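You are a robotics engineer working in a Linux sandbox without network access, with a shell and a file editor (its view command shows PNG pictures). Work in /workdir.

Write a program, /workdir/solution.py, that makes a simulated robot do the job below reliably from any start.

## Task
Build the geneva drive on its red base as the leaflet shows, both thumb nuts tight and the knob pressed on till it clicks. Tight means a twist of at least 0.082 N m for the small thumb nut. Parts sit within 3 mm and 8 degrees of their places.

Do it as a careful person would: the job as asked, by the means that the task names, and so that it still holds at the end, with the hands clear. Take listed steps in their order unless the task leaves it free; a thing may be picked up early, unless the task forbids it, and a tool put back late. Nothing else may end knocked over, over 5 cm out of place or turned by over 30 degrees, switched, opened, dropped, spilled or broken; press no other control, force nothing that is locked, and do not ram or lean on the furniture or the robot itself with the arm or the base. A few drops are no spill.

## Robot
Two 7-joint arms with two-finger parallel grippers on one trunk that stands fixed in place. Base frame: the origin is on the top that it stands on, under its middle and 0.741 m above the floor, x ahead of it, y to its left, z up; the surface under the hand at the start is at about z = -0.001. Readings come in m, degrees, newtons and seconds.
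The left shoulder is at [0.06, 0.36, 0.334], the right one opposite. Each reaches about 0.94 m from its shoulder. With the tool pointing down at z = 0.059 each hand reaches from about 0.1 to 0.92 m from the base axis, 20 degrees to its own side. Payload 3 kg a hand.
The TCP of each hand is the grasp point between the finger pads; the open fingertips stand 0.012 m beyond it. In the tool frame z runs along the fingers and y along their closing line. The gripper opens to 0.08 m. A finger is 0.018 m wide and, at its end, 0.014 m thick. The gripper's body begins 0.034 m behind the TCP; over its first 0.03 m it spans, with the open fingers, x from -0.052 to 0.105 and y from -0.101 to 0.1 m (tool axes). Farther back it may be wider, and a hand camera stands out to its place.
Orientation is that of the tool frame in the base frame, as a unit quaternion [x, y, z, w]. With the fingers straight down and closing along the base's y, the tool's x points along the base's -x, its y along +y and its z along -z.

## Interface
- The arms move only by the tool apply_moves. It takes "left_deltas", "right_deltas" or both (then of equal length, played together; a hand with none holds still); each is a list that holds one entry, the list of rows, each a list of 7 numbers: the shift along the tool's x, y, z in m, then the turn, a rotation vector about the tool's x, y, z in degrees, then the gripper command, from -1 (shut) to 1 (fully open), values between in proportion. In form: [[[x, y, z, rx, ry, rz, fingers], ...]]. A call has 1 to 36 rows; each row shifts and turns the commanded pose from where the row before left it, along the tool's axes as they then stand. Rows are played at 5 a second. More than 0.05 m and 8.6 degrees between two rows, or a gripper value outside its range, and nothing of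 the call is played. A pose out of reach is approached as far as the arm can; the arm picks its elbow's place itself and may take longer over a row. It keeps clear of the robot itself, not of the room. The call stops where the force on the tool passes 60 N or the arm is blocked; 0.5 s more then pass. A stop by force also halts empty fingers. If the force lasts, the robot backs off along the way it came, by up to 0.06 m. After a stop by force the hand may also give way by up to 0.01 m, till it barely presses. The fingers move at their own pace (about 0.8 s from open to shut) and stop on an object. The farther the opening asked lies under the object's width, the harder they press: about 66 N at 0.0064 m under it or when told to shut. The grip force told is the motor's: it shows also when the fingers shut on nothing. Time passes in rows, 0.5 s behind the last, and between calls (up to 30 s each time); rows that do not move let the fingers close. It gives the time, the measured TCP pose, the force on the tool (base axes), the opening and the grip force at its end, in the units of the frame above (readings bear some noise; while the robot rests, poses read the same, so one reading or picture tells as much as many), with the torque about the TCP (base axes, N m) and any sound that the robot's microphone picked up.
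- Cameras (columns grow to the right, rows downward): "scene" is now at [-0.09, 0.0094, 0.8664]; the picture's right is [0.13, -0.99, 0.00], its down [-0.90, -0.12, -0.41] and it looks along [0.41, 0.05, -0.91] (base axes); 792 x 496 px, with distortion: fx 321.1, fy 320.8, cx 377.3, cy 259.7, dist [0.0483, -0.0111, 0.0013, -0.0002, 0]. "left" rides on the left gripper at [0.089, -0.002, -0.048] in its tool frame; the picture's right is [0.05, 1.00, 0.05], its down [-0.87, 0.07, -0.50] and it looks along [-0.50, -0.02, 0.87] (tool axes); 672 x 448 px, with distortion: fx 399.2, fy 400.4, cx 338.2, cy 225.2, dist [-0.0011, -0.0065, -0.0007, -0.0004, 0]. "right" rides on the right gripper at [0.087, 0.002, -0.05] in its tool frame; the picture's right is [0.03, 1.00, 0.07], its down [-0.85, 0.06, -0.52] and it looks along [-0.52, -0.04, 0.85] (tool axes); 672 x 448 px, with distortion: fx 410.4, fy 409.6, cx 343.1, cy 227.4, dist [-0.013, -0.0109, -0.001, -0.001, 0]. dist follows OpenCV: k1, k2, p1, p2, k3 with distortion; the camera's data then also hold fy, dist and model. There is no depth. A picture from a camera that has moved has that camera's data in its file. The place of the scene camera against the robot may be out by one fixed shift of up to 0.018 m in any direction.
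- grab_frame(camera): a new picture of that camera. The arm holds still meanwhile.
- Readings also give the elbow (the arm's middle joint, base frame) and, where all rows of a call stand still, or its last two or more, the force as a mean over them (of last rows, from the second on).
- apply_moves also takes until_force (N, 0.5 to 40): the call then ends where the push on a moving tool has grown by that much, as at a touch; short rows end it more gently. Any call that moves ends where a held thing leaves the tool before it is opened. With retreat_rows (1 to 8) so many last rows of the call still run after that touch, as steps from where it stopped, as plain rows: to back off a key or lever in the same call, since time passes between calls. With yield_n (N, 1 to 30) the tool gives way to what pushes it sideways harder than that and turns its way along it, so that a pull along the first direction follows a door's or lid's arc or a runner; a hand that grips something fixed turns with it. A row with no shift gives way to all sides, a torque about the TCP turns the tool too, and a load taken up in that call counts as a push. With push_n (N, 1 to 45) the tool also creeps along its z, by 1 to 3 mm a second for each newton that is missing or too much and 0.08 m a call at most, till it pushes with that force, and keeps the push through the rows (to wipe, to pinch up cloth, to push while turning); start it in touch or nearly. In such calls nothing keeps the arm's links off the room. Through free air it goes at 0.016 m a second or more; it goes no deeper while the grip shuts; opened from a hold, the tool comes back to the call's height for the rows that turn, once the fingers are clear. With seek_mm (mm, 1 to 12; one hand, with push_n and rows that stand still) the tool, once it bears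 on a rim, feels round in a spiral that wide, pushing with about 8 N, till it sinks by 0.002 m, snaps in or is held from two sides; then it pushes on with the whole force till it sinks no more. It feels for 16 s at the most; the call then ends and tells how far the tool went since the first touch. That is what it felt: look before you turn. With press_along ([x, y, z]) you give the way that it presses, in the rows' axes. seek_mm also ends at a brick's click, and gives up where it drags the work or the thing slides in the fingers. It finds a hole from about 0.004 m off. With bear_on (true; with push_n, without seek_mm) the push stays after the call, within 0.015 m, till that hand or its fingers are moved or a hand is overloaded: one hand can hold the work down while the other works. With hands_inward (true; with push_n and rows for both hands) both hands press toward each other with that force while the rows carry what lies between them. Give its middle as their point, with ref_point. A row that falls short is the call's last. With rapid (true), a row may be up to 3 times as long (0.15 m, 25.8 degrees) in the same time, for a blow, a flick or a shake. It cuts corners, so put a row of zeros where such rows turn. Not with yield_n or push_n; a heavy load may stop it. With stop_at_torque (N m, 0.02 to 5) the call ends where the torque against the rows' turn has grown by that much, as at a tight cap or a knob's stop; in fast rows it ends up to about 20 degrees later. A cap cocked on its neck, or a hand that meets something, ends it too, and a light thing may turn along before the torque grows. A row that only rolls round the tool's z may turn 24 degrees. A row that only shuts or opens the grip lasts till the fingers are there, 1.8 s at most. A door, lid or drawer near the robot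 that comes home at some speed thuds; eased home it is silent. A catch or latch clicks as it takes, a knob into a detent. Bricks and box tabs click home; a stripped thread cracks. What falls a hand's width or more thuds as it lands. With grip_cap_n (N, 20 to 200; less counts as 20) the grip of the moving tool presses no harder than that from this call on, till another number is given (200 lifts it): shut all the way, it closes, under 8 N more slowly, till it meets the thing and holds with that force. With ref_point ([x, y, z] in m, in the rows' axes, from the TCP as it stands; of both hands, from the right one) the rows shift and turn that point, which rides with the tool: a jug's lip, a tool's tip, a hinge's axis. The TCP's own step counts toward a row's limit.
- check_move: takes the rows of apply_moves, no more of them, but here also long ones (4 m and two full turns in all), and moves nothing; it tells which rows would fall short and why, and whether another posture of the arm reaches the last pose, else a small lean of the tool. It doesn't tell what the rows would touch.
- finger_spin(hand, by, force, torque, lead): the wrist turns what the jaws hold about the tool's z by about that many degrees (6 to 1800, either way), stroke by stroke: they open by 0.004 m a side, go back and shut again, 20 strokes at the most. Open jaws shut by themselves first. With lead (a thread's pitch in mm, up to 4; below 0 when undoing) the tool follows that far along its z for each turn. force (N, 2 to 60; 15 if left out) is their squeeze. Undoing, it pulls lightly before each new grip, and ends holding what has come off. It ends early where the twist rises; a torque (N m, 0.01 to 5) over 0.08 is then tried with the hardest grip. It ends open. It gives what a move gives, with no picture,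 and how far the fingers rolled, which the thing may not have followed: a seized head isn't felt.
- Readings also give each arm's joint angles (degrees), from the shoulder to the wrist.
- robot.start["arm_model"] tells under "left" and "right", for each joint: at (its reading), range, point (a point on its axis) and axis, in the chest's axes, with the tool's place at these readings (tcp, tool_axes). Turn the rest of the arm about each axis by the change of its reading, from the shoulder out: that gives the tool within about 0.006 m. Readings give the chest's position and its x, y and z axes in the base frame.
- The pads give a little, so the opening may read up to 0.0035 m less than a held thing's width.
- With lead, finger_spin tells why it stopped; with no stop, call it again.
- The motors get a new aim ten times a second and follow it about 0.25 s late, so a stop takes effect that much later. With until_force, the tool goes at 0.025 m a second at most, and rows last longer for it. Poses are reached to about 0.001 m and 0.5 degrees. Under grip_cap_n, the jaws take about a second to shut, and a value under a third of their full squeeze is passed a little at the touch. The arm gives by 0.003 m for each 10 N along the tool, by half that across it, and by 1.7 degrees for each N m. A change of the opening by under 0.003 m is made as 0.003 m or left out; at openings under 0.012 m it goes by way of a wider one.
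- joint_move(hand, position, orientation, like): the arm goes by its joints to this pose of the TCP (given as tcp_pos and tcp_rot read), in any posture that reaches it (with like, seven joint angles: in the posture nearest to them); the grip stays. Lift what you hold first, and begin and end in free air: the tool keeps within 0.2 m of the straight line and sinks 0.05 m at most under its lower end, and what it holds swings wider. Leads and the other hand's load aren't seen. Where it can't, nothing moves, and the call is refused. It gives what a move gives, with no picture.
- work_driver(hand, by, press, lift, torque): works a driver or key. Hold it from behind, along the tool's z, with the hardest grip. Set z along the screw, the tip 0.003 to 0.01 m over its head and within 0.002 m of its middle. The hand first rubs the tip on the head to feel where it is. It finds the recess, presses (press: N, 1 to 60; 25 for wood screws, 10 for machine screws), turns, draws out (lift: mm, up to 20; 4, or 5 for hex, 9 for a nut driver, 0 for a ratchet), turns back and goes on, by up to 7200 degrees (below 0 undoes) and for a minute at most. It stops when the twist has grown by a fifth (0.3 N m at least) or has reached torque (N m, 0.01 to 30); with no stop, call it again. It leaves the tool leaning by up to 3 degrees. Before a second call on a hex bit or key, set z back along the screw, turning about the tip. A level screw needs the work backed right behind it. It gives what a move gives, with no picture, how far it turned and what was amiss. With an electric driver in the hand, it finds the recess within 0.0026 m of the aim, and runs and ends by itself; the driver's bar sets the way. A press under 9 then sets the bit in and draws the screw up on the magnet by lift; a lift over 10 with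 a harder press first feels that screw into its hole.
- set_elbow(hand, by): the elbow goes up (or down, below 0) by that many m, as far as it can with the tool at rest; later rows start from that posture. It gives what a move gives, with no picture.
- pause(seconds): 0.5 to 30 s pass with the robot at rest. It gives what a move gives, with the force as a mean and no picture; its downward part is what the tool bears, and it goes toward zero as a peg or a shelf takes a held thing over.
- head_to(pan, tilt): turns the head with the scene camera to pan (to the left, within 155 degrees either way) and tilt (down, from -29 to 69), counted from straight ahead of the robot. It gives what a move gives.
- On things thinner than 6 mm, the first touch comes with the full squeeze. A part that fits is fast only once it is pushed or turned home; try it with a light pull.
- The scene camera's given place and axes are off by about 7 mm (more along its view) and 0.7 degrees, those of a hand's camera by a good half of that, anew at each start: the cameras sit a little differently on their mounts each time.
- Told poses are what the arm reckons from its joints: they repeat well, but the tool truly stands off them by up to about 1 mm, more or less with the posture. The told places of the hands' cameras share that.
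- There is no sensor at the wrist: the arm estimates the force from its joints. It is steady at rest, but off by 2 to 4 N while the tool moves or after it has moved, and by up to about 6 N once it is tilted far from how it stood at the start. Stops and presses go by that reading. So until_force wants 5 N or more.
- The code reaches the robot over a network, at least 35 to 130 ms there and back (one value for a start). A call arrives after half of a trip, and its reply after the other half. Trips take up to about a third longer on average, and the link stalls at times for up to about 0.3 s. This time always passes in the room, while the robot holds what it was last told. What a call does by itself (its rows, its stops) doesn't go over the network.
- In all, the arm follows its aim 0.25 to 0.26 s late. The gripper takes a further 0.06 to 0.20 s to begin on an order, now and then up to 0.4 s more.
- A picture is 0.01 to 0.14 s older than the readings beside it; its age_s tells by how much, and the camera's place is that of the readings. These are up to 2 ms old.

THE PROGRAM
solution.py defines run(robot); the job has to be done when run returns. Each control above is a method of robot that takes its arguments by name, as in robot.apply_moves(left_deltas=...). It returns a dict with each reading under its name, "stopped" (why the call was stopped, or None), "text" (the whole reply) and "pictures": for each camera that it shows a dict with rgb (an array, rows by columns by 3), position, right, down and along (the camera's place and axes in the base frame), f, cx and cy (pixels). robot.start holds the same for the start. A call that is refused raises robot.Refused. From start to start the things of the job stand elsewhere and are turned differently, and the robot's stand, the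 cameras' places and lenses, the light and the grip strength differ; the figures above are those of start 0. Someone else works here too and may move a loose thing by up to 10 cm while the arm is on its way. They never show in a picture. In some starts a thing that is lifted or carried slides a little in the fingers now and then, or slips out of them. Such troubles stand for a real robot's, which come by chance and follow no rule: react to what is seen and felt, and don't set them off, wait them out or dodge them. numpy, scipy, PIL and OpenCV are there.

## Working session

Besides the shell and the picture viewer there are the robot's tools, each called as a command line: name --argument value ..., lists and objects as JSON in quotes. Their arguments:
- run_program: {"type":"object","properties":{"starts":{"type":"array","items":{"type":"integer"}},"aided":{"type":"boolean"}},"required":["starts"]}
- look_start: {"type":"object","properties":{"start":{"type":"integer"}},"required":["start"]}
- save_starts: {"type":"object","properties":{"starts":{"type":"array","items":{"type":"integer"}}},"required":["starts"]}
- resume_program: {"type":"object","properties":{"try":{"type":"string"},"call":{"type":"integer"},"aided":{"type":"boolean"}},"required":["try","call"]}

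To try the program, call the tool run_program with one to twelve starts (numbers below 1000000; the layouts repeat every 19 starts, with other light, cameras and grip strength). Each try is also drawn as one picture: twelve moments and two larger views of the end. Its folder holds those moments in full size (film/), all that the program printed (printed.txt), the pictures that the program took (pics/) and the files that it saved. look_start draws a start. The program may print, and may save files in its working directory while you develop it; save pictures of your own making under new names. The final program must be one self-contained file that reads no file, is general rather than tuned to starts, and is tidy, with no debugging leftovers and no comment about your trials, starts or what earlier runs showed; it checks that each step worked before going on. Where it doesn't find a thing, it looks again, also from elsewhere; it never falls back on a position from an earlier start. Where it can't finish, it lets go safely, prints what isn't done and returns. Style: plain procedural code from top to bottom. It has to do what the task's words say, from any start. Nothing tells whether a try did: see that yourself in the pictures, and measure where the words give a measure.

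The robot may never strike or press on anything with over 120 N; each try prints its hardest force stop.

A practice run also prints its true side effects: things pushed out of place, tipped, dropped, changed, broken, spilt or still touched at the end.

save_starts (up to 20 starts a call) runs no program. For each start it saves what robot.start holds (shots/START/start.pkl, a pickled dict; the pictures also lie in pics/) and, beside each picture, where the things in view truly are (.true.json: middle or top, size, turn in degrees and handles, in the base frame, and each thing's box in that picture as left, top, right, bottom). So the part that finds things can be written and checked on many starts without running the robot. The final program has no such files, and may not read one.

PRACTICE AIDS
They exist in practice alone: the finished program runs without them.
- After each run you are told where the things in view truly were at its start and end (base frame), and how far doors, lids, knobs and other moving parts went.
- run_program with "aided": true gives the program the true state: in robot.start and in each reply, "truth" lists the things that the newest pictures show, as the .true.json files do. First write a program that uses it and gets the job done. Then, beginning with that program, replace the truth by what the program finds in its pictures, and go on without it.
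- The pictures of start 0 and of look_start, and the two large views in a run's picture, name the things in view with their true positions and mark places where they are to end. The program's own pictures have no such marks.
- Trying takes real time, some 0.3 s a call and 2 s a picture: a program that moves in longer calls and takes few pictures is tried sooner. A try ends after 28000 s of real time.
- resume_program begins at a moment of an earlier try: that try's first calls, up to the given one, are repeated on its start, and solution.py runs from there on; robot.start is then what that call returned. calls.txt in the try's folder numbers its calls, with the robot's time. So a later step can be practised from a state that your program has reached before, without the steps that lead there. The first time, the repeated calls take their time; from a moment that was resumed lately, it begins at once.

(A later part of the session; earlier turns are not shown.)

```bash
cd /workdir && cat src/30_fit.py src/40_room.py
```

```text
# ---------------------------------------------------------------- fitting shapes to pictures

def drawn_edges(shape, T, view, index):
    """Pixels of edge points, the unit normals there and the pixel length that each stands for."""
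    points = carried(T, shape.points[index])
    pixels = project(view, points)
    along = project(view, points + shape.directions[index] @ T[:3, :3].T * shape.spacing) - pixels
    return pixels, unit(along[:, ::-1] * [1, -1]), length(along)


def slopes_of(view):
    """Change of the three colours per pixel, to the right and downward."""
    if not hasattr(view, 'slopes'):
        mix = np.float32([[0.33, 0.34, 0.33], [1.2, -1.2, 0], [0.4, 0.4, -0.8]])
        smooth = cv2.GaussianBlur(view.rgb, (0, 0), 0.8) @ mix.T
        view.slopes = [cv2.Sobel(smooth, -1, 1 - k, k, scale=1 / 8) for k in (0, 1)]
        view.brightness = cv2.blur(smooth[..., 0], (7, 7))
        view.grain = max(0.25, float(np.median(length(view.slopes[0][::4, ::4]))))
    return view.slopes


def nearest_lines(view, pixels, normals, reach):
    """How far along each normal the likeliest line in the picture lies, and how clear it is (0 to 1)."""
    step = 0.5 if reach < 5 else 1.0
    offsets = np.arange(-np.ceil(reach / step) - 1, np.ceil(reach / step) + 2) * step
    spots = pixels[:, None] + normals[:, None] * offsets[:, None]
    du, dv = (sample(slope, spots) for slope in slopes_of(view))
    nu, nv = np.float32(normals.T[:, :, None, None])
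    across, along = length(du * nu + dv * nv), length(du * nv - dv * nu)[:, 1:-1]
    before, here, after = across[:, :-2], across[:, 1:-1], across[:, 2:]
    faint = 1.5 * view.grain + 0.015 * sample(view.brightness, pixels[:, None])
    clear = here ** 2 / (here ** 2 + faint ** 2 + 6 * along ** 2) * ((here >= before) & (here > after))
    rank = clear * (here / faint) ** 0.25 * np.exp(-(offsets[1:-1] / reach) ** 2)
    best = np.arange(len(pixels)), rank.argmax(1)
    fine = (after[best] - before[best]) / np.maximum(2 * (2 * here[best] - before[best] - after[best]), 1e-6)
    return offsets[1:-1][best[1]] + np.clip(fine, -0.5, 0.5) * step, clear[best]


def matches(shape, T, view, reach):
    """Edge points of a shape at T, each with the line in the view that it should lie on."""
    index = seen_edges(shape, T, view)
    pixels, normals, spans = drawn_edges(shape, T, view, index)
    points = carried(T, shape.points[index])
    keep = in_picture(view, pixels, 3) & ~behind_fingers(view, points)
    for other, place in view.others:
        back = inverse(place)
        apart = length(carried(back @ T, shape.middle) - other.middle) - shape.radius - other.radius
        if other is not shape and apart < 0.03:
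            keep[keep] = ~hidden_by(other, carried(back, points[keep] + MM * UP), carried(back, view.pose[:3, 3]))
    if not keep.any():
        keep[:1], spans = True, 0 * spans
    offsets, clear = nearest_lines(view, pixels[keep], normals[keep], reach)
    return SimpleNamespace(points=shape.points[index[keep]], normals=normals[keep], offsets=offsets, clear=clear,
                           targets=pixels[keep] + normals[keep] * offsets[:, None], spans=spans[keep])


def behind_fingers(view, points):
    """Which points the fingers of the camera's own hand hide."""
    points = carried(inverse(view.tool), points)
    toward = carried(inverse(view.tool), view.pose[:3, 3]) - points
    share = (np.linspace(-0.0105, 0.0105, 6) - points[:, :1]) / np.maximum(toward[:, :1], 1e-6)
    y, z = (points[:, k:k + 1] + share * toward[:, k:k + 1] for k in (1, 2))
    out = np.abs(y) - view.gap / 2
    return ((share > -0.03) & (z < 0.0135) & (out > -0.001 + np.clip(-z - 0.01, 0, 0.012))
            & (out < 0.016 + np.clip(-z - 0.005, 0, 0.013))).any(1)


def misses(found, T, view):
    return ((project(view, carried(T, found.points)) - found.targets) * found.normals).sum(1)


def adjust(views, place, spreads, reaches):
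    """Finds the numbers for which the shapes and poses from place(numbers, view) lie on the views' lines.

    The numbers start at zero and are expected to stay within about their spreads.
    """
    spreads = np.asarray(spreads, float)
    numbers = np.zeros(len(spreads))
    for reach in reaches:
        found = [[matches(shape, T, view, reach) for shape, T in place(numbers, view)] for view in views]

        def errors(values):
            return np.concatenate([misses(f, T, view) for view, some in zip(views, found)
                                   for f, (_, T) in zip(some, place(values, view))])

        error = errors(numbers)
        slope = np.stack([(errors(numbers + step) - error) / 1e-5 for step in np.eye(len(spreads)) * 1e-5], 1)
        trust = np.concatenate([f.clear ** 2 * f.spans / 10 for some in found for f in some])
        change = np.zeros(len(spreads))
        for width in (0.6, 0.4, 0.3):
            weight = trust / (1 + ((error + slope @ change) / (width * reach)) ** 2) ** 2 / (0.3 * reach) ** 2
            change = -np.linalg.solve(slope.T * weight @ slope + np.diag(spreads ** -2),
                                      slope.T @ (weight * error) + numbers / spreads ** 2)
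        numbers = numbers + change
    return numbers


def support(shape, T, view):
    """Pixel length of the shape's edges that lie on lines of the view, and of all that should show.

    Edges count in full only if they are confirmed in every direction, so one straight line proves nothing.
    """
    found = matches(shape, T, view, 2)
    good = found.clear * np.exp(-(found.offsets / 1.3) ** 2)
    confirmed, expected = (np.linalg.det(found.normals.T * (found.spans * w) @ found.normals) for w in (good, 1))
    return np.array([np.sqrt(max(confirmed, 0) / max(expected, 1)), 1]) * found.spans.sum()


def agreement(shape, T, views):
    """The share of a shape's edges that the views confirm."""
    confirmed, expected = sum(support(shape, T, view) for view in views)
    return confirmed / (expected + 10)


def freedom(slide=0.0, rise=0.0, tip=0.0, swing=0.0):
    """Spreads for a fit: level and upward in metres, tipping and swinging round in degrees."""
    return np.r_[slide, slide, rise, np.radians([tip, tip, swing])] + 1e-6


def refine(shape, T, views, spreads, reaches=(6, 4, 3, 2, 2), frame=None):
    """The pose near T that fits the views best. Spreads count in a frame, by default a level one at its middle."""
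    frame = pose(carried(T, shape.middle)) if frame is None else frame
    within = inverse(frame) @ T
    numbers = adjust(views, lambda step, _: [(shape, frame @ nudge(step) @ within)], spreads, reaches)
    return frame @ nudge(numbers) @ within
# ---------------------------------------------------------------- the room, from the scene camera

LEAFLET_HALF_WIDTH, LEAFLET_HEIGHT, LEAFLET_LEAN = 0.21, 0.265, 0.139
WALL_DOUBT = 0.045  # the scene camera may show a wall this much too far off


def grey_of(view):
    """The camera's colour cast: the commonest hue of the bright pixels (robot, walls, paper)."""
    hues = hue_of(view.tone)[(view.rgb.max(2) < 245) & (view.rgb.min(2) > 50)]
    grey = np.median(hues, 0)
    for _ in range(6):
        off = length(hues - grey)
        grey = np.median(hues[off <= max(0.06, np.percentile(off, 5))], 0)
    return grey


def rectangle_pose(points):
    """Pose of the smallest rectangle round level points, with x along its longer side."""
    middle, (a, b), angle = cv2.minAreaRect(np.float32(points[:, :2] / MM))
    return pose([middle[0] * MM, middle[1] * MM, world.table], turn(2, angle + 90 * (b > a)))


def find_leaflet(view):
    """Pose of the middle of the leaflet's lower edge, with x toward its back."""
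    across = np.linspace(-0.95, 0.95, 12)[:, None] * [0, LEAFLET_HALF_WIDTH, 0]
    slope, side = np.array([LEAFLET_LEAN, 0, LEAFLET_HEIGHT]), np.array([0, LEAFLET_HALF_WIDTH, 0])
    upward = np.linspace(0.05, 0.95, 9)[:, None] * slope
    rim = np.concatenate([across, across + slope, upward + side, upward - side])
    outward = np.repeat(unit(np.array([-slope, slope, side, -side])), [12, 12, 9, 9], 0)
    paper = cv2.morphologyEx(view.tone[..., 2], cv2.MORPH_CLOSE, np.ones((7, 7)))

    def contrast(places, yaw, gap):
        inner, outer = (sample(paper, project(view, places[:, None] + (rim + s * outward) @ turn(2, yaw).T))
                        for s in (-gap, gap))
        return np.tanh((inner - outer) / 0.15).mean(1)

    places = level_grid(np.arange(0.3, 0.7, 0.012), np.arange(-0.4, 0.4, 0.012), world.table).reshape(-1, 3)
    yaws = np.arange(-60, 61, 3.0)
    scores = np.array([contrast(places, yaw, 0.012) for yaw in yaws])
    i, j = np.unravel_index(scores.argmax(), scores.shape)
    places = places[j] + level_grid(*[np.arange(-0.015, 0.015, 0.003)] * 2, 0).reshape(-1, 3)
    yaws = yaws[i] + np.arange(-3, 4)
    scores = np.array([contrast(places, yaw, 0.007) for yaw in yaws])
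    i, j = np.unravel_index(scores.argmax(), scores.shape)
    return pose(places[j], turn(2, yaws[i])), scores.max()


def find_walls(grid, wood):
    """The walls along the table's far and right edges, each as (outward normal, distance)."""
    rim = grid[wood & ~ndimage.binary_erosion(wood)]
    inside = grid[wood][::5]
    best, most = None, -1
    for yaw in np.arange(-44, 45):
        normals = np.array([[1, 0, 0], [0, -1, 0]]) @ turn(2, yaw).T
        distances = np.percentile(inside @ normals.T, 99.6, axis=0)
        along = (np.abs(rim @ normals.T - distances) < 0.008).sum()
        if along > most:
            best, most = list(zip(normals, distances - WALL_DOUBT)), along
    return best


def read_room(view):
    """Finds the leaflet, the walls, the two boards and the base. Tells whether all were seen."""
    cell = 0.004
    grid = level_grid(np.arange(-0.3, 1.1, cell), np.arange(-1.0, 1.0, cell), world.table + 0.006)
    pixels = project(view, grid)
    tone = sample(cv2.GaussianBlur(view.tone, (0, 0), 1.0), pixels)
    hue = hue_of(tone) - grey_of(view)
    world.leaflet, clearness = find_leaflet(view)
    local = carried(inverse(world.leaflet), grid)
    ahead = ((grid[..., 0] > 0) & (grid[..., 0] < 0.65) & (np.abs(grid[..., 1]) < 0.6)
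             & ((local[..., 0] < 0) | (np.abs(local[..., 1]) > LEAFLET_HALF_WIDTH)))
    green, red = ahead & (hue[..., 0] < -0.09), ahead & (hue[..., 0] > 0.33)
    bare = ahead & ~green & ~red & (np.abs(grid[..., 1]) < 0.25)
    world.wood = np.median(hue[bare], 0)
    wood = (length(hue - world.wood) < 0.5 * length(world.wood)) & in_picture(view, pixels)
    wood &= tone[..., 1] > np.median(tone[bare, 1]) - 0.6
    wood &= (local[..., 0] < 0) | (np.abs(local[..., 1]) > LEAFLET_HALF_WIDTH)
    world.walls = find_walls(grid, np.any(patches(ndimage.binary_opening(wood, iterations=2), 1500), 0))
    boards, bases = (patches(ndimage.binary_opening(mask, iterations=2), area / cell ** 2)
                     for mask, area in ((green, 0.015), (red, 0.012)))
    world.boards = [rectangle_pose(grid[patch]) for patch in boards[:2]]
    if bases:
        world.base = rectangle_pose(grid[bases[0]])
    return bool(bases) and len(boards) >= 2 and clearness > 0.4
```

```bash
cd /workdir && cat src/50_arm.py
```

```text
# ---------------------------------------------------------------- the arms: postures and free room

# Each link as (offset, length, twist), from the shoulder to the wrist.
LINKS = [(0, 0, -90), (0, 0.316, 90), (0.0825, 0, 90), (-0.0825, 0.384, -90), (0, 0, 90), (0.088, 0, 90)]
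WRIST_TO_TCP = 0.207
SHOULDER = {'left': np.array([0.06, 0.36, 0.334]), 'right': np.array([0.06, -0.36, 0.334])}
JOINT_SIGN = {'left': np.array([-1, 1, -1, -1, -1, -1, -1]), 'right': np.array([1, 1, 1, -1, 1, -1, 1])}
JOINT_ZERO = np.array([0, 0, 0, 0, 0, 180, 180])
JOINT_RANGE = np.array([[-164, 164], [-99, 99], [-164, 164], [6, 174], [-164, 164], [-33, 179], [-209, 119]])
# Balls that cover an arm, as (link, x, y, z, radius); link 7 is the tool.
BALLS = np.array([
    (1, 0, 0, 0.06, 0.062), (1, 0, 0, -0.06, 0.062), (2, 0, 0, -0.2, 0.06), (2, 0, 0, -0.1, 0.06),
    (3, 0, 0, 0.05, 0.062), (3, 0, 0, -0.05, 0.062), (4, 0, 0, -0.29, 0.06), (4, 0, 0, -0.2, 0.06),
    (4, 0, 0.05, -0.1, 0.055), (4, 0, -0.05, -0.1, 0.055), (4, 0, 0.07, 0, 0.055), (4, 0, -0.07, 0, 0.055),
    (6, 0, 0, -0.04, 0.05), (6, 0, 0, 0.02, 0.05), (6, 0, 0, 0.08, 0.052),
    (7, 0, 0.08, -0.055, 0.032), (7, 0, -0.08, -0.055, 0.032), (7, 0, 0.08, -0.085, 0.032),
    (7, 0, -0.08, -0.085, 0.032), (7, -0.015, 0, -0.07, 0.047), (7, 0.085, 0, -0.06, 0.034),
    (7, 0, 0.035, -0.012, 0.024), (7, 0, -0.035, -0.012, 0.024)])
UPPER_ARM, FROM_ELBOW, FROM_WRIST, GRIPPER = slice(0, 4), slice(4, None), slice(10, None), slice(15, None)
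ARM_MARGIN, PEDESTAL_MARGIN = 0.029, 0.003  # the robot refuses to come nearer to itself
CLUTTER_HEIGHT, MODEL_HEIGHT = 0.062, 0.105
CEILING = 0.88  # with the wrist higher than this the robot may swing the elbow anywhere


def link_frames(hand, joints):
    """Position and axes of every link and, last, of the tool, for one posture or many."""
    q = np.asarray(joints, float) * JOINT_SIGN[hand] + JOINT_ZERO
    R = turn(2, q[..., 0])
    p = np.broadcast_to(SHOULDER[hand], R.shape[:-1])
    frames = [(p, R)]
    for i, (offset, reach, twist) in enumerate(LINKS, 1):
        p = p + offset * R[..., 0]
        R = R @ turn(0, twist) @ turn(2, q[..., i])
        p = p + reach * R[..., 2]
        frames.append((p, R))
    return frames + [(p + WRIST_TO_TCP * R[..., 2], R)]


def postures(hand, T):
    """All postures that reach a tool pose, in steps of the last joint."""
    q7 = np.arange(*JOINT_RANGE[6], 2.0) * JOINT_SIGN[hand][6] + JOINT_ZERO[6]
    (_, upper, _), (elbow, _, _), (_, fore, _), _, (wrist_offset, _, _) = LINKS[1:]
    R6 = T[:3, :3] @ turn(2, -q7) @ turn(0, -90)
    wrist = T[:3, 3] - WRIST_TO_TCP * T[:3, 2] - wrist_offset * R6[:, :, 0]
    s6 = np.einsum('nij,ni->nj', R6, SHOULDER[hand] - wrist)  # the shoulder as link 6 sees it
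    a, b = np.hypot(upper, elbow), np.hypot(fore, elbow)
    found = []
    with np.errstate(invalid='ignore'):
        bend = np.arccos((a * a + b * b - (s6 ** 2).sum(1)) / (2 * a * b))
        q4 = np.degrees(bend - np.arctan2(elbow, upper) - np.arctan2(elbow, fore)) - 180
        R34 = turn(0, 90) @ turn(2, q4)
        s4 = np.einsum('nij,i->nj', R34, [-elbow, 0, -upper]) - [-elbow, fore, 0]
        for side in (1, -1):
            q6 = np.degrees(np.arctan2(s6[:, 0], s6[:, 1]) + side * np.arccos(s4[:, 1] / length(s6[:, :2])))
            R56 = turn(0, 90) @ turn(2, q6)
            s5 = np.einsum('nij,nj->ni', R56, s6)
            q5 = np.degrees(np.arctan2(0, s4[:, 0]) - np.arctan2(s5[:, 1], s5[:, 0]))
            R3 = R6 @ np.swapaxes(R34 @ turn(0, -90) @ turn(2, q5) @ R56, 1, 2)
            for flip in (1, -1):
                q1 = np.degrees(np.arctan2(flip * R3[:, 1, 2], flip * R3[:, 0, 2]))
                q2 = flip * np.degrees(np.arccos(np.clip(R3[:, 2, 2], -1, 1)))
                q3 = np.degrees(np.arctan2(flip * R3[:, 2, 1], -flip * R3[:, 2, 0]))
                found.append(np.stack([q1, q2, q3, q4, q5, q6, q7], 1))
        middle = JOINT_RANGE.mean(1)
        q = wrapped((np.concatenate(found) - JOINT_ZERO) * JOINT_SIGN[hand] - middle) + middle
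        return q[((q > JOINT_RANGE[:, 0] + 2) & (q < JOINT_RANGE[:, 1] - 2)).all(1) & (q[:, 3] > 36)]


def ball_places(hand, joints):
    frames = link_frames(hand, joints)
    return np.stack([frames[int(ball[0])][0] + frames[int(ball[0])][1] @ ball[1:4] for ball in BALLS], -2)


def room_gap(points):
    """Distance of points from the walls, the leaflet, the trunk and the ceiling."""
    x, y, z = np.moveaxis(carried(inverse(world.leaflet), points), -1, 0)
    before = (z * LEAFLET_LEAN - x * LEAFLET_HEIGHT) / np.hypot(LEAFLET_LEAN, LEAFLET_HEIGHT)
    beside = np.abs(y) - LEAFLET_HALF_WIDTH
    off = np.maximum(before, z - LEAFLET_HEIGHT)
    gap = np.where((off > 0) & (beside > 0), np.hypot(off, beside), np.maximum(off, beside))
    for normal, distance in world.walls:
        gap = np.minimum(gap, distance - points @ normal)
    return np.min([gap, length(points[..., :2]) - 0.06, CEILING - points[..., 2]], 0)


def pedestal_gap(points):
    """Distance of points from the columns under the two shoulders."""
    radius = np.interp(points[..., 2], [0.13, 0.22, 0.4, 0.6], [0.085, 0.07, 0.07, -0.1])
    return np.minimum(*[length(points[..., :2] - SHOULDER[hand][:2]) for hand in HANDS]) - radius


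def headroom(balls, radii):
    """How far balls are above the height of the loose parts and of the model."""
    low = balls[..., 2] - radii - world.table
    aside = length(balls[..., :2] - world.base[:2, 3]) - radii - 0.1
    return np.minimum(low - CLUTTER_HEIGHT, np.maximum(low - MODEL_HEIGHT, aside))


def load_of(hand):
    """Points of the part that a hand holds, in its tool frame; the TCP alone if it is empty."""
    held = world.held
    return carried(held.pose, held.shape.corners[::6]) if held and held.hand == hand else np.zeros((1, 3))


def arm_gaps(hand, joints, other_joints, travelling):
    """Distances of an arm from the room, the robot and the parts, for many postures.

    Only a travelling hand has to keep above the parts, and so has its load.
    """
    balls, radii = ball_places(hand, joints), BALLS[:, 4]
    others = ball_places(other_hand(hand), other_joints)
    outer, outer_radii, wide = balls[:, FROM_WRIST], radii[FROM_WRIST], radii + ARM_MARGIN
    gaps = [
        (room_gap(balls[:, FROM_ELBOW]) - radii[FROM_ELBOW]).min(1),
        (pedestal_gap(outer) - outer_radii).min(1) - PEDESTAL_MARGIN,
        (length(outer[:, :, None] - balls[:, None, UPPER_ARM]) - outer_radii[:, None] - wide[UPPER_ARM]).min((1, 2)),
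        (length(balls[:, FROM_ELBOW, None] - others) - radii[FROM_ELBOW, None] - wide).min((1, 2)),
        headroom(balls, radii)[:, :None if travelling else GRIPPER.start].min(1) + 0.012]
    if travelling:
        p, R = link_frames(hand, joints)[-1]
        load = p[:, None] + load_of(hand) @ np.swapaxes(R, 1, 2)
        gaps.append(np.min([headroom(load, 0.01) + 0.022, room_gap(load), pedestal_gap(load)], (0, 2)))
    return np.array(gaps)


def best_posture(hand, T, near, pull=0.01, travelling=False, roll=0):
    """The easiest free posture for a tool pose and what it costs, or (None, inf).

    From that posture the last joint can roll the tool on by so many degrees.
    """
    rolled = np.r_[np.zeros(6), roll * JOINT_SIGN[hand][6]]
    q = postures(hand, T)
    spare = np.min([np.minimum(v - JOINT_RANGE[:, 0], JOINT_RANGE[:, 1] - v) for v in (q, q + rolled)], 0)
    cost = (np.clip([25, 20, 25, 10, 25, 25, 30] - spare, 0, None) ** 2).sum(1) / 150
    cost += np.clip(65 - q[:, 3], 0, None) ** 2 / 300 + np.abs(q[:, 2]) / 80 + (q[:, 4] / 90) ** 2
    cost += pull * length(q - near) + np.where(spare[:, 6] > 2, 0, np.inf)
    for failed in world.failed_postures[hand]:
        cost += np.clip(40 - length(q - failed), 0, None) / 4
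    order = np.argsort(cost)[:90]
    for some in (order[:6], order[6::2]):
        if len(some):
            gap = np.min([arm_gaps(hand, q[some] + share * rolled, world.parked[other_hand(hand)], travelling)
                          for share in np.linspace(0, 1, roll // 30 + 1)], (0, 1))
            total = np.where(gap > 0.01, cost[some] + np.clip(0.025 - gap, 0, None) * 130, np.inf)
            if np.isfinite(total.min()):
                return q[some][total.argmin()], total.min()
    return None, np.inf


def parking_postures(hand):
    """Postures high up and folded back, out of the other arm's way and clear of the walls; the best first."""
    q = np.array([[swing, lean, 0, bend, 0, 180 - lean - bend, swing - 45] for swing in range(-30, 31, 10)
                  for lean, bend in ((-25, 120), (-25, 135), (-40, 120), (-40, 135), (-55, 135), (-55, 150))], float)
    balls = ball_places(hand, q)
    gap = (room_gap(balls[:, FROM_ELBOW]) - BALLS[FROM_ELBOW, 4]).min(1)
    tcp = balls[:, -2:].mean(1)
    return q[np.argsort(-20 * np.minimum(gap, 0.05) - np.abs(tcp[:, 1]) - 2 * np.minimum(tcp[:, 2], 0.52))]


def way_to(hand, goal, detour):
    """Postures through which the arm gets to the goal without touching anything.

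    A detour is found by growing random ways from both ends till two of them join.
    """
    start, other = joints_of(hand), joints_of(other_hand(hand))
    at_ends = arm_gaps(hand, np.array([start, goal]), other, True).min(1)
    needed = np.minimum([0.025, 0.017, 0.01, 0.01, 0.01, 0.01], at_ends - 0.002)

    def free(a, b):
        steps = np.linspace(a, b, int(np.abs(b - a).max() / 3) + 3)
        return (arm_gaps(hand, steps, other, True).min(1) >= needed).all()

    def grown(ways, toward, swerve):
        way = ways[world.random.integers(len(ways))]
        stop = np.clip(way[-1] + 0.15 * (toward - way[-1]) + swerve, JOINT_RANGE[:, 0] + 5, JOINT_RANGE[:, 1] - 5)
        if not free(way[-1], stop):
            return way
        if len(way) < 3:
            ways.append(way + [stop])
        return way + [stop]

    if not detour and free(start, goal):
        return [goal]
    from_start, from_goal = [[start]], [[goal]]
    for spread in np.linspace(5, 50, 500):
        swerve = world.random.normal(0, spread, 7) * [1, 1, 1, 1, 1, 1, 0.5]
        out, back = grown(from_start, goal, swerve), grown(from_goal, start, swerve)
        if len(out + back) > 2 and free(out[-1], back[-1]):
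            return out[1:] + back[::-1]
    raise Trouble(f'the {hand} arm finds no free way')


def clear_above(T, load):
    """The tool pose straight above T from which the hand can travel with these points as its load."""
    room = min(headroom(carried(T, BALLS[GRIPPER, 1:4]), BALLS[GRIPPER, 4] + 0.012).min(),
               headroom(carried(T, load), 0.02).min() + 0.008)
    return T if room > -MM else clear_above(shifted(T, -room * UP), load)


# ---------------------------------------------------------------- the arms: moving and looking

def other_hand(hand):
    return 'right' if hand == 'left' else 'left'


def command(name, **arguments):
    """Calls one of the robot's controls and keeps its readings."""
    try:
        world.reading = getattr(world.robot, name)(**arguments)
    except world.robot.Refused as refusal:
        raise Trouble(f'{name} was refused: {refusal}') from None
    world.heard |= any(sound in str(world.reading.get('heard')) for sound in ('snap', 'click'))
    held = world.held
    if held and gap_of(held.hand) < 0.4 * held.width:
        world.held, world.last_seen = None, tool_of(held.hand)[:3, 3]
        world.aim[held.hand] = tool_of(held.hand)
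        raise Slipped(f'the {held.kind} slipped out of the fingers')
    return world.reading


def joints_of(hand):
    return np.array(world.reading[hand + '_joint angles'])


def tool_of(hand):
    return pose(world.reading[hand + '_tcp_pos'], Rotation.from_quat(world.reading[hand + '_tcp_rot']).as_matrix())


def gap_of(hand):
    return world.reading[hand + '_finger_gap']


def pointing_down(yaw, tilt=0.0):
    """Tool axes with the camera behind the hand as seen along yaw; a positive tilt raises the camera."""
    return turn(2, yaw) @ turn(1, 180 + tilt)


def play(hand, rows, **options):
    """Plays rows of shifts and turns with the opening that the fingers were last given."""
    fingers = float(np.clip(world.opening[hand] / 0.04 - 1, -1, 1))
    return command('apply_moves', **{hand + '_deltas': [[[*map(float, row), fingers] for row in rows]]}, **options)


def go_straight(hand, T, step=0.03, **options):
    """Moves the tool in a line. Tells whether it got there without being stopped."""
    start = world.aim[hand]
    shift, twist = T[:3, 3] - start[:3, 3], rotation_vector(start[:3, :3].T @ T[:3, :3])
    count = min(36, int(max(length(shift) / step, np.degrees(length(twist)) / 7)) + 1)
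    rows = [[*(shift / count) @ (start @ nudge(np.r_[0, 0, 0, twist * i / count]))[:3, :3], *np.degrees(twist) / count]
            for i in range(count)]
    stopped = play(hand, rows, **options)['stopped']
    share = np.clip((tool_of(hand)[:3, 3] - start[:3, 3]) @ shift / max(shift @ shift, 1e-9), 0, 1) if stopped else 1
    world.aim[hand] = shifted(start @ nudge(np.r_[0, 0, 0, twist * share]), shift * share)
    if 'measured one' in world.reading['text'] or length(world.aim[hand][:3, 3] - tool_of(hand)[:3, 3]) > 0.008:
        world.aim[hand] = tool_of(hand)
        return False
    return not stopped


def set_fingers(hand, opening):
    world.opening[hand] = opening
    play(hand, np.zeros((2, 6)))


def rise(hand):
    """Lifts the tool straight up till it and its load are clear of all parts."""
    T = clear_above(world.aim[hand], load_of(hand))
    if T[2, 3] - world.aim[hand][2, 3] > 0.014:
        go_straight(hand, T, step=0.015)


def follow(hand, stops):
    """Moves the arm by its joints through postures, in legs short enough to stay on the checked way."""
    for stop in stops:
        start = joints_of(hand)
        legs = int((np.abs(stop - start) / [70, 50, 70, 50, 50, 50, 400]).max()) + 1
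        for q in np.linspace(start, stop, legs + 1)[1:]:
            p, R = link_frames(hand, q)[-1]
            reply = command('joint_move', hand=hand, position=p.tolist(), like=q.tolist(),
                            orientation=Rotation.from_matrix(R).as_quat().tolist())
            world.aim[hand] = tool_of(hand) if reply['stopped'] else pose(p, R)
            if reply['stopped']:
                raise Trouble(f"the {hand} arm was stopped: {reply['stopped']}")


def travel(hand, goal):
    """Takes the arm to a posture in free air, by another way if one fails. Tells whether it got there."""
    rise(hand)
    for attempt in range(4):
        try:
            follow(hand, way_to(hand, goal, detour=attempt > 0))
            return True
        except Slipped:
            raise
        except Trouble as trouble:
            print(trouble)
    world.failed_postures[hand].append(goal)
    return False


def is_parked(hand):
    return length(tool_of(hand)[:3, 3] - link_frames(hand, world.parked[hand])[-1][0]) < 0.02


def park(hand):
    if is_parked(hand) or travel(hand, world.parked[hand]):
        return
    for posture in parking_postures(hand)[1:6]:
        if travel(hand, posture):
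            world.parked[hand] = posture
            return
    raise Trouble(f'the {hand} arm cannot be parked')


def go_to(hand, posture):
    """Parks the other arm and brings this one to a posture."""
    park(other_hand(hand))
    if not travel(hand, posture):
        raise Trouble(f'the {hand} arm does not get there')


def look(hand):
    """A new view from a hand's camera, with the camera's place corrected."""
    view = make_view(world.robot.grab_frame(camera=hand)['pictures'][hand])
    view.hand, view.gap = hand, gap_of(hand)
    view.tool = view.told @ inverse(world.mount[hand])
    view.pose = view.told @ world.mount_error[hand]
    return view


def viewing_pose(hand, target, distance, R):
    """Tool pose with these axes at which the target is in the middle of the picture."""
    camera = world.mount[hand] @ world.mount_error[hand]
    return pose(target - R @ (camera[:3, 3] + distance * camera[:3, 2]), R)


def view_of(target, distance, tilts, hands=HANDS, yaws=range(0, 360, 20), unlike=None):
    """Looks at a target from the easiest posture, preferring the first tilts; from farther off if need be.

    With unlike, it looks from another direction than that view. Gives None if no camera gets there.
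    """
    choices = []
    trials = sorted((1.5 * rank + 40 * more, tilt, distance + more)
                    for rank, tilt in enumerate(tilts) for more in (0, 0.05, 0.1))
    for penalty, tilt, away in trials:
        if choices and min(choice[0] for choice in choices) < penalty + 1.5:
            break
        for hand in hands:
            for yaw in yaws:
                T = viewing_pose(hand, target, away, pointing_down(yaw, tilt))
                sight = np.linspace((T @ world.mount[hand])[:3, 3], target, 8, endpoint=False)
                same = unlike and angle_between(sight[0] - target, unlike.pose[:3, 3] - target) < 22
                if not same and min(pedestal_gap(sight).min(), room_gap(sight).min()) > 0:
                    posture, cost = best_posture(hand, T, joints_of(hand), travelling=True)
                    if posture is not None:
                        choices.append((cost + penalty + (not is_parked(other_hand(hand))), hand, posture))
    for _, hand, posture in sorted(choices, key=lambda choice: choice[0])[:6:2]:
        park(other_hand(hand))
        if travel(hand, posture):
            return look(hand)
    return None
```

```bash
cd /workdir && cat src/60_calib.py src/62_model.py
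```

```text
# ---------------------------------------------------------------- measuring the base and the hands' cameras

def base_in(view):
    """Rough pose of the base from its red patches, between which a sheen or mounted parts may hide it; or None."""
    grid = level_grid(*[np.arange(c - 0.24, c + 0.24, 0.002) for c in world.base[:2, 3]], world.table + 0.014)
    pixels = project(view, grid)
    hue = sample(hue_of(view.tone), pixels)
    shown = in_picture(view, pixels) & (room_gap(grid) > 0)
    hue -= np.median(hue[shown], 0)
    red = ndimage.binary_opening(shown & (hue[..., 0] > 0.16) & (hue[..., 0] > hue[..., 1]), iterations=3)
    plate = np.zeros((0, 3))
    for patch in patches(red, 100):
        joined = np.concatenate([plate, grid[patch]])
        if not len(plate) or (np.abs(carried(inverse(rectangle_pose(joined)), joined)[:, :2]) < [0.115, 0.07]).all():
            plate = joined
    return rectangle_pose(plate) if len(plate) > 1000 else None


def fit_base(view, rough):
    """The base's pose on the table, its size against the known one and the share of its edges that show."""
    shape, eye = world.shapes['base'], view.pose[:3, 3]
    rough = rough @ spin(90 * round(heading((inverse(rough) @ world.base)[:, 0]) / 90))
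    fits = [refine(shape, rough @ pose([x, y, 0]), [view], freedom(0.01, 0.012, swing=6), (24, 16, 12, 8, 5, 3, 2))
            for x in (-0.025, 0, 0.025) for y in (-0.015, 0, 0.015)]
    T = max(fits, key=lambda T: agreement(shape, T, [view]))
    size = (eye[2] - world.table) / (eye[2] - T[2, 3])
    return pose(eye + size * (T[:3, 3] - eye), T[:3, :3]), size, agreement(shape, T, [view])


def find_base(hand):
    """Looks for the base round its last known place and notes where it is. Gives that view and the size in it."""
    outward = heading(world.base[:3, 3] - SHOULDER[hand])
    for distance, yaws in ((0.3, [-80, 80]), (0.38, [-40, 0, 40]), (0.33, [-120, -60, 60, 120])):
        view = view_of(world.base[:3, 3], distance, (25, 10, 0), [hand], outward + np.array(yaws))
        rough = base_in(view) if view else None
        if rough is not None:
            T, size, share = fit_base(view, rough)
            if share > 0.25 and abs(size - 1) < 0.17:
                world.base = T
                return view, size
    raise Trouble('the base is not found')


def base_views(hand, first):
    """Views of the base from several sides."""
    outward = heading(world.base[:3, 3] - SHOULDER[hand])
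    side = np.sign(wrapped(heading(-first.tool[:3, 0]) - outward))
    views = [view_of(carried(world.base, [0, 0, 0.02]), 0.19, (tilt, 10), [hand], outward + side * (yaw + np.array([0, 15])))
             for yaw, tilt in ((70, -10), (0, 35), (-10, 0), (-95, 0))]
    return [first] + [view for view in views if view]


def median_hue(views, points):
    hues = []
    for view in views:
        pixels = project(view, points)
        hues.append(sample(hue_of(view.tone), pixels[None])[0, in_picture(view, pixels)])
    return np.median(np.concatenate(hues), 0)


def measure_colours(views):
    """Notes each hand camera's colour cast, from the bare table round the base, and the base's red in it."""
    grid = level_grid(*[np.arange(c - 0.15, c + 0.15, 0.01) for c in world.base[:2, 3]], world.table)
    bare = (room_gap(grid) > 0.01) & (pedestal_gap(grid) > 0.07) & (slab_gaps(grid).min(0) > 0.02)
    plate = grid[slab_gaps(grid)[-1] < -0.01] + sized(14) * UP
    world.grey, world.red = {}, {}
    for hand in HANDS:
        own = [view for view in views if view.hand == hand]
        world.grey[hand] = median_hue(own, grid[bare]) - world.wood
        world.red[hand] = median_hue(own, plate) - world.grey[hand]


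def fit_base_and_cameras(views, start, size):
    """Fits the base's pose and size and the true places of both hand cameras together."""
    shape = make_shapes(size)['base']

    # The numbers: height and size, then for each hand the base's x, y and turn and the camera's shift and turn.
    def place(numbers, view):
        own = numbers[2:].reshape(2, 9)[HANDS.index(view.hand)]
        view.pose = view.told @ nudge(own[3:])
        T = shifted(start, [*own[:2], numbers[0]]) @ spin(np.degrees(own[2]))
        return [(shape, T @ np.diag([1 + numbers[1]] * 3 + [1]))]

    spreads = [0.01, 0.03] + 2 * ([0.01, 0.01, 0.1] + [0.004] * 3 + [0.008] * 3)
    numbers = adjust(views, place, spreads, (24, 24, 24, 16, 16, 12, 8, 6, 4, 3, 2, 2))
    each = numbers[2:].reshape(2, 9)
    x, y, yaw = each[:, :3].mean(0)
    return SimpleNamespace(
        base=shifted(start, [x, y, numbers[0]]) @ spin(np.degrees(yaw)), scale=size * (1 + numbers[1]),
        mount_error={hand: nudge(own[3:]) for hand, own in zip(HANDS, each)},
        shares=[agreement(*place(numbers, view)[0], [view]) for view in views])


def measure_base():
    """Finds the base, which way round it stands, the table's height, the parts' size and the cameras' errors."""
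    views, sizes = [], []
    for hand in HANDS:
        first, size = find_base(hand)
        views += base_views(hand, first)
        sizes.append(size)
    fit = max((fit_base_and_cameras(views, world.base @ spin(yaw), np.mean(sizes)) for yaw in (0, 180)),
              key=lambda fit: sum(fit.shares))
    good = [view.hand for view, share in zip(views, fit.shares) if share > 0.35]
    if min(good.count(hand) for hand in HANDS) < 3 or len(good) < len(views) - 2:
        raise Trouble('the views of the base do not agree')
    world.base, world.table, world.mount_error = fit.base, fit.base[2, 3], fit.mount_error
    world.scale, world.shapes = fit.scale, make_shapes(fit.scale)
    for view in views:
        view.pose = view.told @ world.mount_error[view.hand]
    measure_colours(views)
# ---------------------------------------------------------------- the model as far as it is built

# The leaflet's steps in their order: the part, its seat on the base (mm), its turn there, the height at which
# it first meets what it goes on, and whether it goes round with the drive arm.
STEPS = [SimpleNamespace(kind=kind, seat=np.array(seat), yaw=yaw, entry=entry, driven=driven)
         for kind, seat, yaw, entry, driven in (
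             ('short collar', (-POST_X, 0, 14), 0, TALL_POST, False),
             ('tall collar', (POST_X, 0, 14), 0, SHORT_POST, False),
             ('drive arm', (-POST_X, 0, 26), 90, TALL_POST, True),
             ('drive pin', (-POST_X, 48, 27), 0, 36, True),
             ('lock cam', (-POST_X, 0, 36), 90, TALL_POST, True),
             ('star wheel', (POST_X, 0, 37), 0, SHORT_POST, False),
             ('crank', (-POST_X, 0, 58), 90, TALL_POST, True),
             ('nut', (-POST_X, 0, 68.5), 0, TALL_POST, False),
             ('nut', (POST_X, 0, 57.5), 0, SHORT_POST, False),
             ('knob', (-POST_X, -42, 68), 0, 78, True))]
HOSTS = {'drive pin': STEPS[2], 'knob': STEPS[6]}


def sized(millimetres):
    """Metres, at this start's size of the parts."""
    return np.asarray(millimetres) * world.scale * MM


def seat_of(step, base, drive):
    """Pose of a step's part on a base whose drive arm is turned by so much from its place."""
    axle = pose(sized([-POST_X, 0, 0]))
    return base @ axle @ spin(drive * step.driven) @ inverse(axle) @ pose(sized(step.seat), turn(2, step.yaw))


def model_things(base, drive):
    """Shape and pose of the base and of all that is mounted on it."""
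    return [(world.shapes['base'], base)] + [(world.shapes[step.kind], seat_of(step, base, drive)) for step in world.built]


def fixed_things():
    return model_things(world.base, world.drive) + [(world.shapes['board'], board) for board in world.boards]


def sight_model(view, in_front=()):
    """Notes where the base and its drive arm stand now, and gives the base's pose just as this view shows it."""

    def place(numbers, _):
        view.others = model_things(world.base @ nudge(numbers), world.drive + np.degrees(numbers[6])) + list(in_front)
        return view.others[:1 + len(world.built)]

    best, most = None, 0.3
    for slide, swing, reaches in ((0.0015, 1, (8, 6, 4, 3, 2, 2)), (0.006, 4, (40, 30, 24, 16, 12, 8, 6, 4, 3, 2, 2))):
        numbers = adjust([view], place, np.r_[freedom(slide, 0.0006, 0.15, swing), 0.06 * swing], reaches)
        confirmed, expected = sum(support(shape, T, view) for shape, T in place(numbers, view))
        if confirmed > most * expected + 30:
            best, most = numbers, 1.1 * confirmed / expected
        if most > 0.6:
            break
    if best is None:
        world.base_lost = True
        raise Trouble('the model is not where it was')
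    seen = place(best, view)[0][1]
    world.base = pose([*seen[:2, 3], world.table], turn(2, heading(seen[:, 0])))
    world.drive += np.degrees(best[6])
    return seen
```

```bash
cd /workdir && cat src/65_find.py
```

```text
# ---------------------------------------------------------------- finding the loose parts

# Colours as red over green and green over blue, counted from grey.
HUES = [('green', (-0.17, 0.07)), ('copper', (0.47, 0.4)), ('copper', (0.45, 0.7)), ('brass', (0.17, 0.68)),
        ('blue', (-0.25, -0.38)), ('plain', (0.0, -0.03))]
COLOURS = ('green', 'copper', 'brass', 'blue', 'plain', 'red', 'wood')
# Each kind's colour, the least area that it shows (mm2), the tilts at which it can rest and its symmetry.
LOOKS = {'star wheel': ('plain', 1200, (0,), 90), 'lock cam': ('brass', 1200, (0,), 360),
         'drive arm': ('plain', 500, (0,), 360), 'crank': ('blue', 400, (0,), 360),
         'short collar': ('copper', 100, (0, 90), 0), 'tall collar': ('copper', 100, (0, 90), 0),
         'nut': ('plain', 150, (0, 45, 90, 180), 0), 'knob': ('plain', 120, (0, 88), 0),
         'drive pin': ('plain', 30, (0, 90), 0)}
BLACK = ('drive arm', 'knob')
ALIKE = (('short collar', 'tall collar'), ('nut', 'knob', 'drive pin'))


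def covered(view, shape, T, margin):
    """Mask of the pixels that a thing takes up, with a margin round it."""
    points = carried(T, np.concatenate([shape.skin, shape.core[::2]]))
    radii = (margin + shape.spacing) * view.K[0, 0] / np.maximum(length(points - view.pose[:3, 3]), 0.05)
    mask = np.zeros(view.rgb.shape[:2], np.uint8)
    for (u, v), radius in zip(project(view, points), radii):
        cv2.circle(mask, (round(u), round(v)), round(radius), 1, -1)
    return mask > 0


def in_sight(view, points):
    """Which points are in the picture and not behind the fingers, the leaflet or the robot."""
    rays = np.linspace(points, view.pose[:3, 3], 8, endpoint=False)
    return (in_picture(view, project(view, points)) & ~behind_fingers(view, points)
            & (np.minimum(room_gap(rays), pedestal_gap(rays)) > 0).all(0))


def footing_gap(points):
    """How far points lie beside the plates that the robot stands on."""
    beside = np.abs(np.stack([points[..., 0], np.abs(points[..., 1])], -1) - [0.02, 0.36]) - [0.14, 0.1]
    return np.minimum(beside.max(-1), length(points[..., :2]) - 0.085)


def coloured(view, *colours):
    """Mask of the pixels over the open table that are nearest to one of these colours. Only the base counts as red."""
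    if not hasattr(view, 'colours'):
        height, width = view.rgb.shape[:2]
        pixels = np.mgrid[2:width:4, 2:height:4].T
        points = on_level(view, pixels, world.table + 0.004)
        shown = in_sight(view, points) & (footing_gap(points) > 0.006) & (points[:, 0] > -0.05)
        shown = (shown & (length(points - view.pose[:3, 3]) < 0.5)).reshape(pixels.shape[:2])
        balance = np.exp(-np.cumsum(np.r_[0, -world.grey[view.hand]]))
        hue = hue_of(np.log(cv2.GaussianBlur(view.rgb, (0, 0), 1.2) * np.float32(balance / balance[1]) + 6))
        names, hues = zip(*HUES, ('red', world.red[view.hand]), ('wood', world.wood))
        nearest = np.argmin([length(hue - np.float32(known)) for known in hues], 0)
        nearest = np.int8([COLOURS.index(name) for name in names])[nearest]
        beside_base = ~covered(view, world.shapes['base'], world.base, 0.008)
        nearest[beside_base & (nearest == COLOURS.index('red'))] = COLOURS.index('copper')
        view.colours = np.where(np.kron(shown, np.ones((4, 4)))[:height, :width], nearest, np.int8(-1))
    return np.isin(view.colours, [COLOURS.index(colour) for colour in colours])


def fit_board(rough, views):
    """The pose of a board from its green patch and its edges, or None."""
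    grid = level_grid(*[np.arange(c - 0.24, c + 0.24, 0.004) for c in rough[:2, 3]], world.table + 0.012)
    green = np.any([in_picture(view, project(view, grid)) & sample(np.uint8(coloured(view, 'green')), project(view, grid))
                    for view in views], 0)
    for patch in patches(ndimage.binary_opening(green, iterations=3), 1000)[:1]:
        shape = world.shapes['board']
        fits = [refine(shape, rectangle_pose(grid[patch]) @ spin(yaw), views, freedom(0.01, swing=6), (16, 8, 4, 2))
                for yaw in (0, 90)]
        T = max(fits, key=lambda T: agreement(shape, T, views))
        if agreement(shape, T, views) > 0.3:
            return T
    return None


def slabs():
    """The boards and the base's plate, each as its pose and its half length, half width and thickness."""
    return [(board, sized([110, 100, 12])) for board in world.boards] + [(world.base, sized([100, 60, 14]))]


def slab_gaps(points):
    """How far points lie beside each slab; negative over it."""
    return np.array([(np.abs(carried(inverse(T), points)[..., :2]) - size[:2]).max(-1) for T, size in slabs()])


def floors_near(point, reach):
    """The heights of the slabs and of the table, where they lie within reach of a point."""
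    gaps = slab_gaps(point)
    floors = [world.table + size[2] for (_, size), gap in zip(slabs(), gaps) if gap < reach]
    return floors + [world.table] if gaps.min() >= -reach else floors


def line_maps(view):
    """For eight directions of the normal, how clearly a line runs by each pixel."""
    if not hasattr(view, 'lines'):
        du, dv = slopes_of(view)
        faint = 3 * view.grain + 0.025 * view.brightness
        power = [((du * np.float32(np.cos(a)) + dv * np.float32(np.sin(a))) ** 2).sum(2) for a in np.arange(8) * np.pi / 8]
        view.lines = np.stack([cv2.dilate(power[i] / (power[i] + faint ** 2 + 4 * power[i - 4]), None) for i in range(8)])
    return view.lines


def resting(shape, R, view, pixel, floor):
    """Pose of a shape with these axes that lies on a floor with its middle at a pixel."""
    height = -((shape.corners - shape.middle) @ R[2]).min()
    return pose(on_level(view, pixel, floor + height)[0], R) @ pose(-shape.middle)


def rest_turns(kind, point):
    """The ways in which a part can lie near a point. Flat parts may lean over a slab's edge."""
    _, _, tilts, symmetry = LOOKS[kind]
    turns = [turn(2, yaw) @ turn(0, tilt) for tilt in tilts
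             for yaw in (range(0, 360, 20) if tilt % 180 else range(0, max(symmetry, 1), 10))]
    if symmetry and abs(slab_gaps(point).min()) < 0.03:
        outward = turn(2, heading(slab_gaps(point + np.eye(3) * MM).min(0) - slab_gaps(point).min()))
        turns += [outward @ turn(1, lean) @ outward.T @ R for lean in (15, 30) for R in turns]
    return turns


def guesses(kind, view, spots, count):
    """The likeliest axes of a part, each with the one of these pixels at which it has its middle."""
    shape, lines, mask = world.shapes[kind], line_maps(view), coloured(view, LOOKS[kind][0])
    middle, last = spots.mean(0), np.array(mask.shape[::-1]) - 1
    point = on_level(view, middle, world.table + 0.02)[0]
    found = []
    for R in rest_turns(kind, point):
        T = resting(shape, R, view, middle, np.mean(floors_near(point, 0.01)))
        index = seen_edges(shape, T, view, shape.sharp.sum() // 150 + 1)
        rim, normals, spans = drawn_edges(shape, T, view, index)
        bins = np.rint(heading(normals.T) / 22.5).astype(int) % 8
        core = project(view, carried(T, shape.core[::len(shape.core) // 25 + 1]))
        (u, v), (cu, cv) = (np.clip(np.rint(pixels - middle).astype(int)[:, None] + spots, 0, last).T
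                            for pixels in (rim, core))
        score = lines[bins, v, u] @ spans / spans.sum() + 0.3 * mask[cv, cu].mean(1)
        found.append((score.max(), R, spots[score.argmax()]))
    found.sort(key=lambda guess: -guess[0])
    return [(R, spot) for score, R, spot in found[:count] if score > max(0.55, found[0][0] - 0.12)]


def noted(kind, T, weight=np.inf):
    """A loose part at T, with the weight of the evidence for it."""
    shape = world.shapes[kind]
    return SimpleNamespace(kind=kind, shape=shape, pose=T, middle=carried(T, shape.middle), weight=weight)


def as_part(kind, T, views):
    """A part at T with its views and the share of its edges that they confirm."""
    confirmed, expected = sum(support(world.shapes[kind], T, view) for view in views)
    part = noted(kind, T, confirmed - 0.25 * expected)
    part.views, part.share = views, confirmed / (expected + 10)
    return part


def refitted(part, T, spreads, reaches):
    return as_part(part.kind, refine(part.shape, T, part.views, spreads, reaches), part.views)


def share_by_view(part):
    """The share of a part's edges that its views confirm if each view may be a little out of place."""
    return np.mean([agreement(part.shape, refine(part.shape, part.pose, [view], freedom(MM, 0.0002), (4, 3, 2)), [view])
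                    for view in part.views])


def laid_flat(R, tilts):
    """These axes, tipped to the nearest of the tilts."""
    tilt = angle_between(R[:, 2], UP)
    excess = tilt - min(tilts, key=lambda rest: abs(rest - tilt))
    return Rotation.from_rotvec(unit(np.cross(R[:, 2], UP)) * np.radians(excess)).as_matrix() @ R


def settled(part):
    """The part laid flat on the table or board, if that fits its views about as well."""
    T = pose(part.middle, laid_flat(part.pose[:3, :3], LOOKS[part.kind][2])) @ pose(-part.shape.middle)
    rise = min(np.array(floors_near(part.middle, 0.01)) - carried(T, part.shape.corners)[:, 2].min(), key=abs)
    flat = refitted(part, shifted(T, rise * (abs(rise) < 0.0045) * UP), freedom(0.002, 0.0002, swing=5), (4, 3, 2))
    nearly_flat = angle_between(T[:3, 2], part.pose[:3, 2]) < 9
    return flat if nearly_flat and share_by_view(flat) > 0.85 * share_by_view(part) else part


def identify(kinds, view, spots, views, count=4):
    """The part that best explains the views, with its middle at one of these pixels of one of them; or None."""
    tried = []
    for kind in kinds:
        shape = world.shapes[kind]
        for R, spot in guesses(kind, view, spots, count):
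            point = on_level(view, spot, world.table + 0.02)
            seeing = [other for other in views if other is view or in_sight(other, point)[0]]
            for floor in floors_near(point[0], 0.015):
                T = refine(shape, resting(shape, R, view, spot, floor), seeing, freedom(0.004, 0.004, 10, 10), (7, 4, 2))
                tried.append(as_part(kind, T, seeing))
    tried.sort(key=lambda part: -part.weight)
    tried += [refitted(part, part.pose, freedom(0.004, 0.004, 20, 20), (12, 8, 6, 4, 3, 2, 2)) for part in tried[:3]]
    return max(tried, key=lambda part: part.weight, default=None)


def stands_out(part, view):
    """The share of bare floor round a part, or 0 if its colour or brightness is not that of its kind."""
    colour, floor = LOOKS[part.kind][0], coloured(view, 'green', 'wood')
    body = covered(view, part.shape, part.pose, 0.001)
    ring = covered(view, part.shape, part.pose, 0.008) & ~body & coloured(view, *COLOURS)
    if not (body.any() and ring.any() and floor.any()):
        return 0.0
    light = view.tone[body, 1] - np.median((view.tone[..., 1] - 0.45 * coloured(view, 'wood'))[floor])
    if colour != 'plain':
        likely = coloured(view, colour)[body].sum() > 0.2 * coloured(view, *COLOURS)[body].sum()
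    else:
        likely = np.median(light) < 0.35 if part.kind in BLACK else np.percentile(light, 95) > -0.1
    return coloured(view, 'green', 'wood', 'red')[ring].mean() * likely


def find_parts(views, known):
    """All loose parts in the views, apart from those that are known."""
    found = []
    for colour in ('blue', 'brass', 'copper', 'plain'):
        masks = [ndimage.binary_opening(coloured(view, colour), iterations=2) for view in views]
        explained = [(world.shapes['posts'], world.base)] + model_things(world.base, world.drive)[1:]
        explained += [(part.shape, part.pose) for part in [*known, *found]]
        for _ in range(30):
            for mask, view in zip(masks, views):
                for shape, T in explained:
                    mask &= ~covered(view, shape, T, 0.002)
            explained = []
            blobs = [(patch.sum() * ((view.pose[2, 3] - world.table) / view.K[0, 0] / MM) ** 2, patch, mask, view)
                     for mask, view in zip(masks, views) for patch in patches(mask, 20)[:1]]
            area, patch, mask, view = max(blobs, key=lambda blob: blob[0], default=(0, None, None, None))
            fitting = [kind for kind in LOOKS if LOOKS[kind][0] == colour and LOOKS[kind][1] < area]
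            if not fitting:
                break
            around = ndimage.binary_fill_holes(ndimage.binary_dilation(patch, iterations=8))
            part = identify(fitting, view, np.argwhere(around[::2, ::2])[:, ::-1] * 2, views) if area < 12000 else None
            if part and part.share > 0.3:
                part.weight *= stands_out(part, view) ** 2
                found.append(part)
                explained = [(part.shape, part.pose)]
            if not explained or not (patch & covered(view, *explained[0], 0.002)).any():
                mask &= ~patch
    return [part for part in found if part.weight > 10]


def survey(middle):
    """Looks over the table round a place and renews what is known of the parts and of a board there."""
    middle = np.r_[middle[:2], world.table]
    corners = 0.085 * turn(2, world.random.uniform(0, 90) - np.arange(0, 360, 90))[:, :, 0]
    views = [view_of(middle + corner, 0.28, (25, 10, 40, -5)) for corner in corners]
    views = [view for view in views if view]
    if not views:
        return
    for i, board in enumerate(world.boards):
        if length(board[:3, 3] - middle) < 0.05:
            fitted = fit_board(board, views)
            world.boards[i] = board if fitted is None else fitted
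    for view in views:
        view.others = fixed_things()
    world.loose = [part for part in world.loose if length(part.middle - middle) > 0.15]
    world.loose += [noted(part.kind, part.pose, part.weight) for part in find_parts(views, world.loose)]


def close_look(part):
    """What two close views show at the place of a part, or None."""
    top = view_of(part.middle, 0.17, (30, 15, 45, 0))
    side = top and view_of(part.middle, 0.15, (0, 15, -15, 30, 45), unlike=top)
    if not side:
        return None
    top.others = side.others = fixed_things()
    spots = (project(top, part.middle) + np.mgrid[-20:21:2, -20:21:2].T.reshape(-1, 2)).astype(int)
    seen = identify(next((kinds for kinds in ALIKE if part.kind in kinds), [part.kind]), top, spots, [top, side], 6)
    seen = seen and settled(seen)
    if seen and share_by_view(seen) > 0.3 and stands_out(seen, top) > 0.3:
        return noted(seen.kind, seen.pose, seen.weight)
    return None


def places_to_search():
    """The boards and the base, then the rest of the table."""
    table = level_grid([0.2, 0.42, 0.64], np.arange(-0.55, 0.56, 0.22), world.table).reshape(-1, 3)
    table = table[(room_gap(table) > 0.05) & (pedestal_gap(table) > 0)]
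    return [T[:3, 3] for T, _ in slabs()] + sorted(table, key=lambda place: length(place - world.base[:3, 3]))


def forget(part):
    world.loose = [other for other in world.loose if other is not part]


def locate(kind):
    """A loose part of this kind, with its pose measured from close by; None if there is none on the whole table."""
    places, empty = places_to_search(), []
    for _ in range(40):
        known = [part for part in world.loose
                 if part.kind == kind and sum(length(part.middle - spot) < 0.01 for spot in empty) < 2]
        if world.last_seen is not None:
            survey(world.last_seen)
            world.last_seen = None
        elif known:
            part = max(known, key=lambda part: part.weight)
            seen = close_look(part)
            forget(part)
            world.loose += [seen] if seen else []
            if seen and seen.kind == kind:
                return seen
            empty.append(part.middle)
            world.last_seen = None if seen else part.middle
        elif places:
            survey(places.pop(0))
    return None
```

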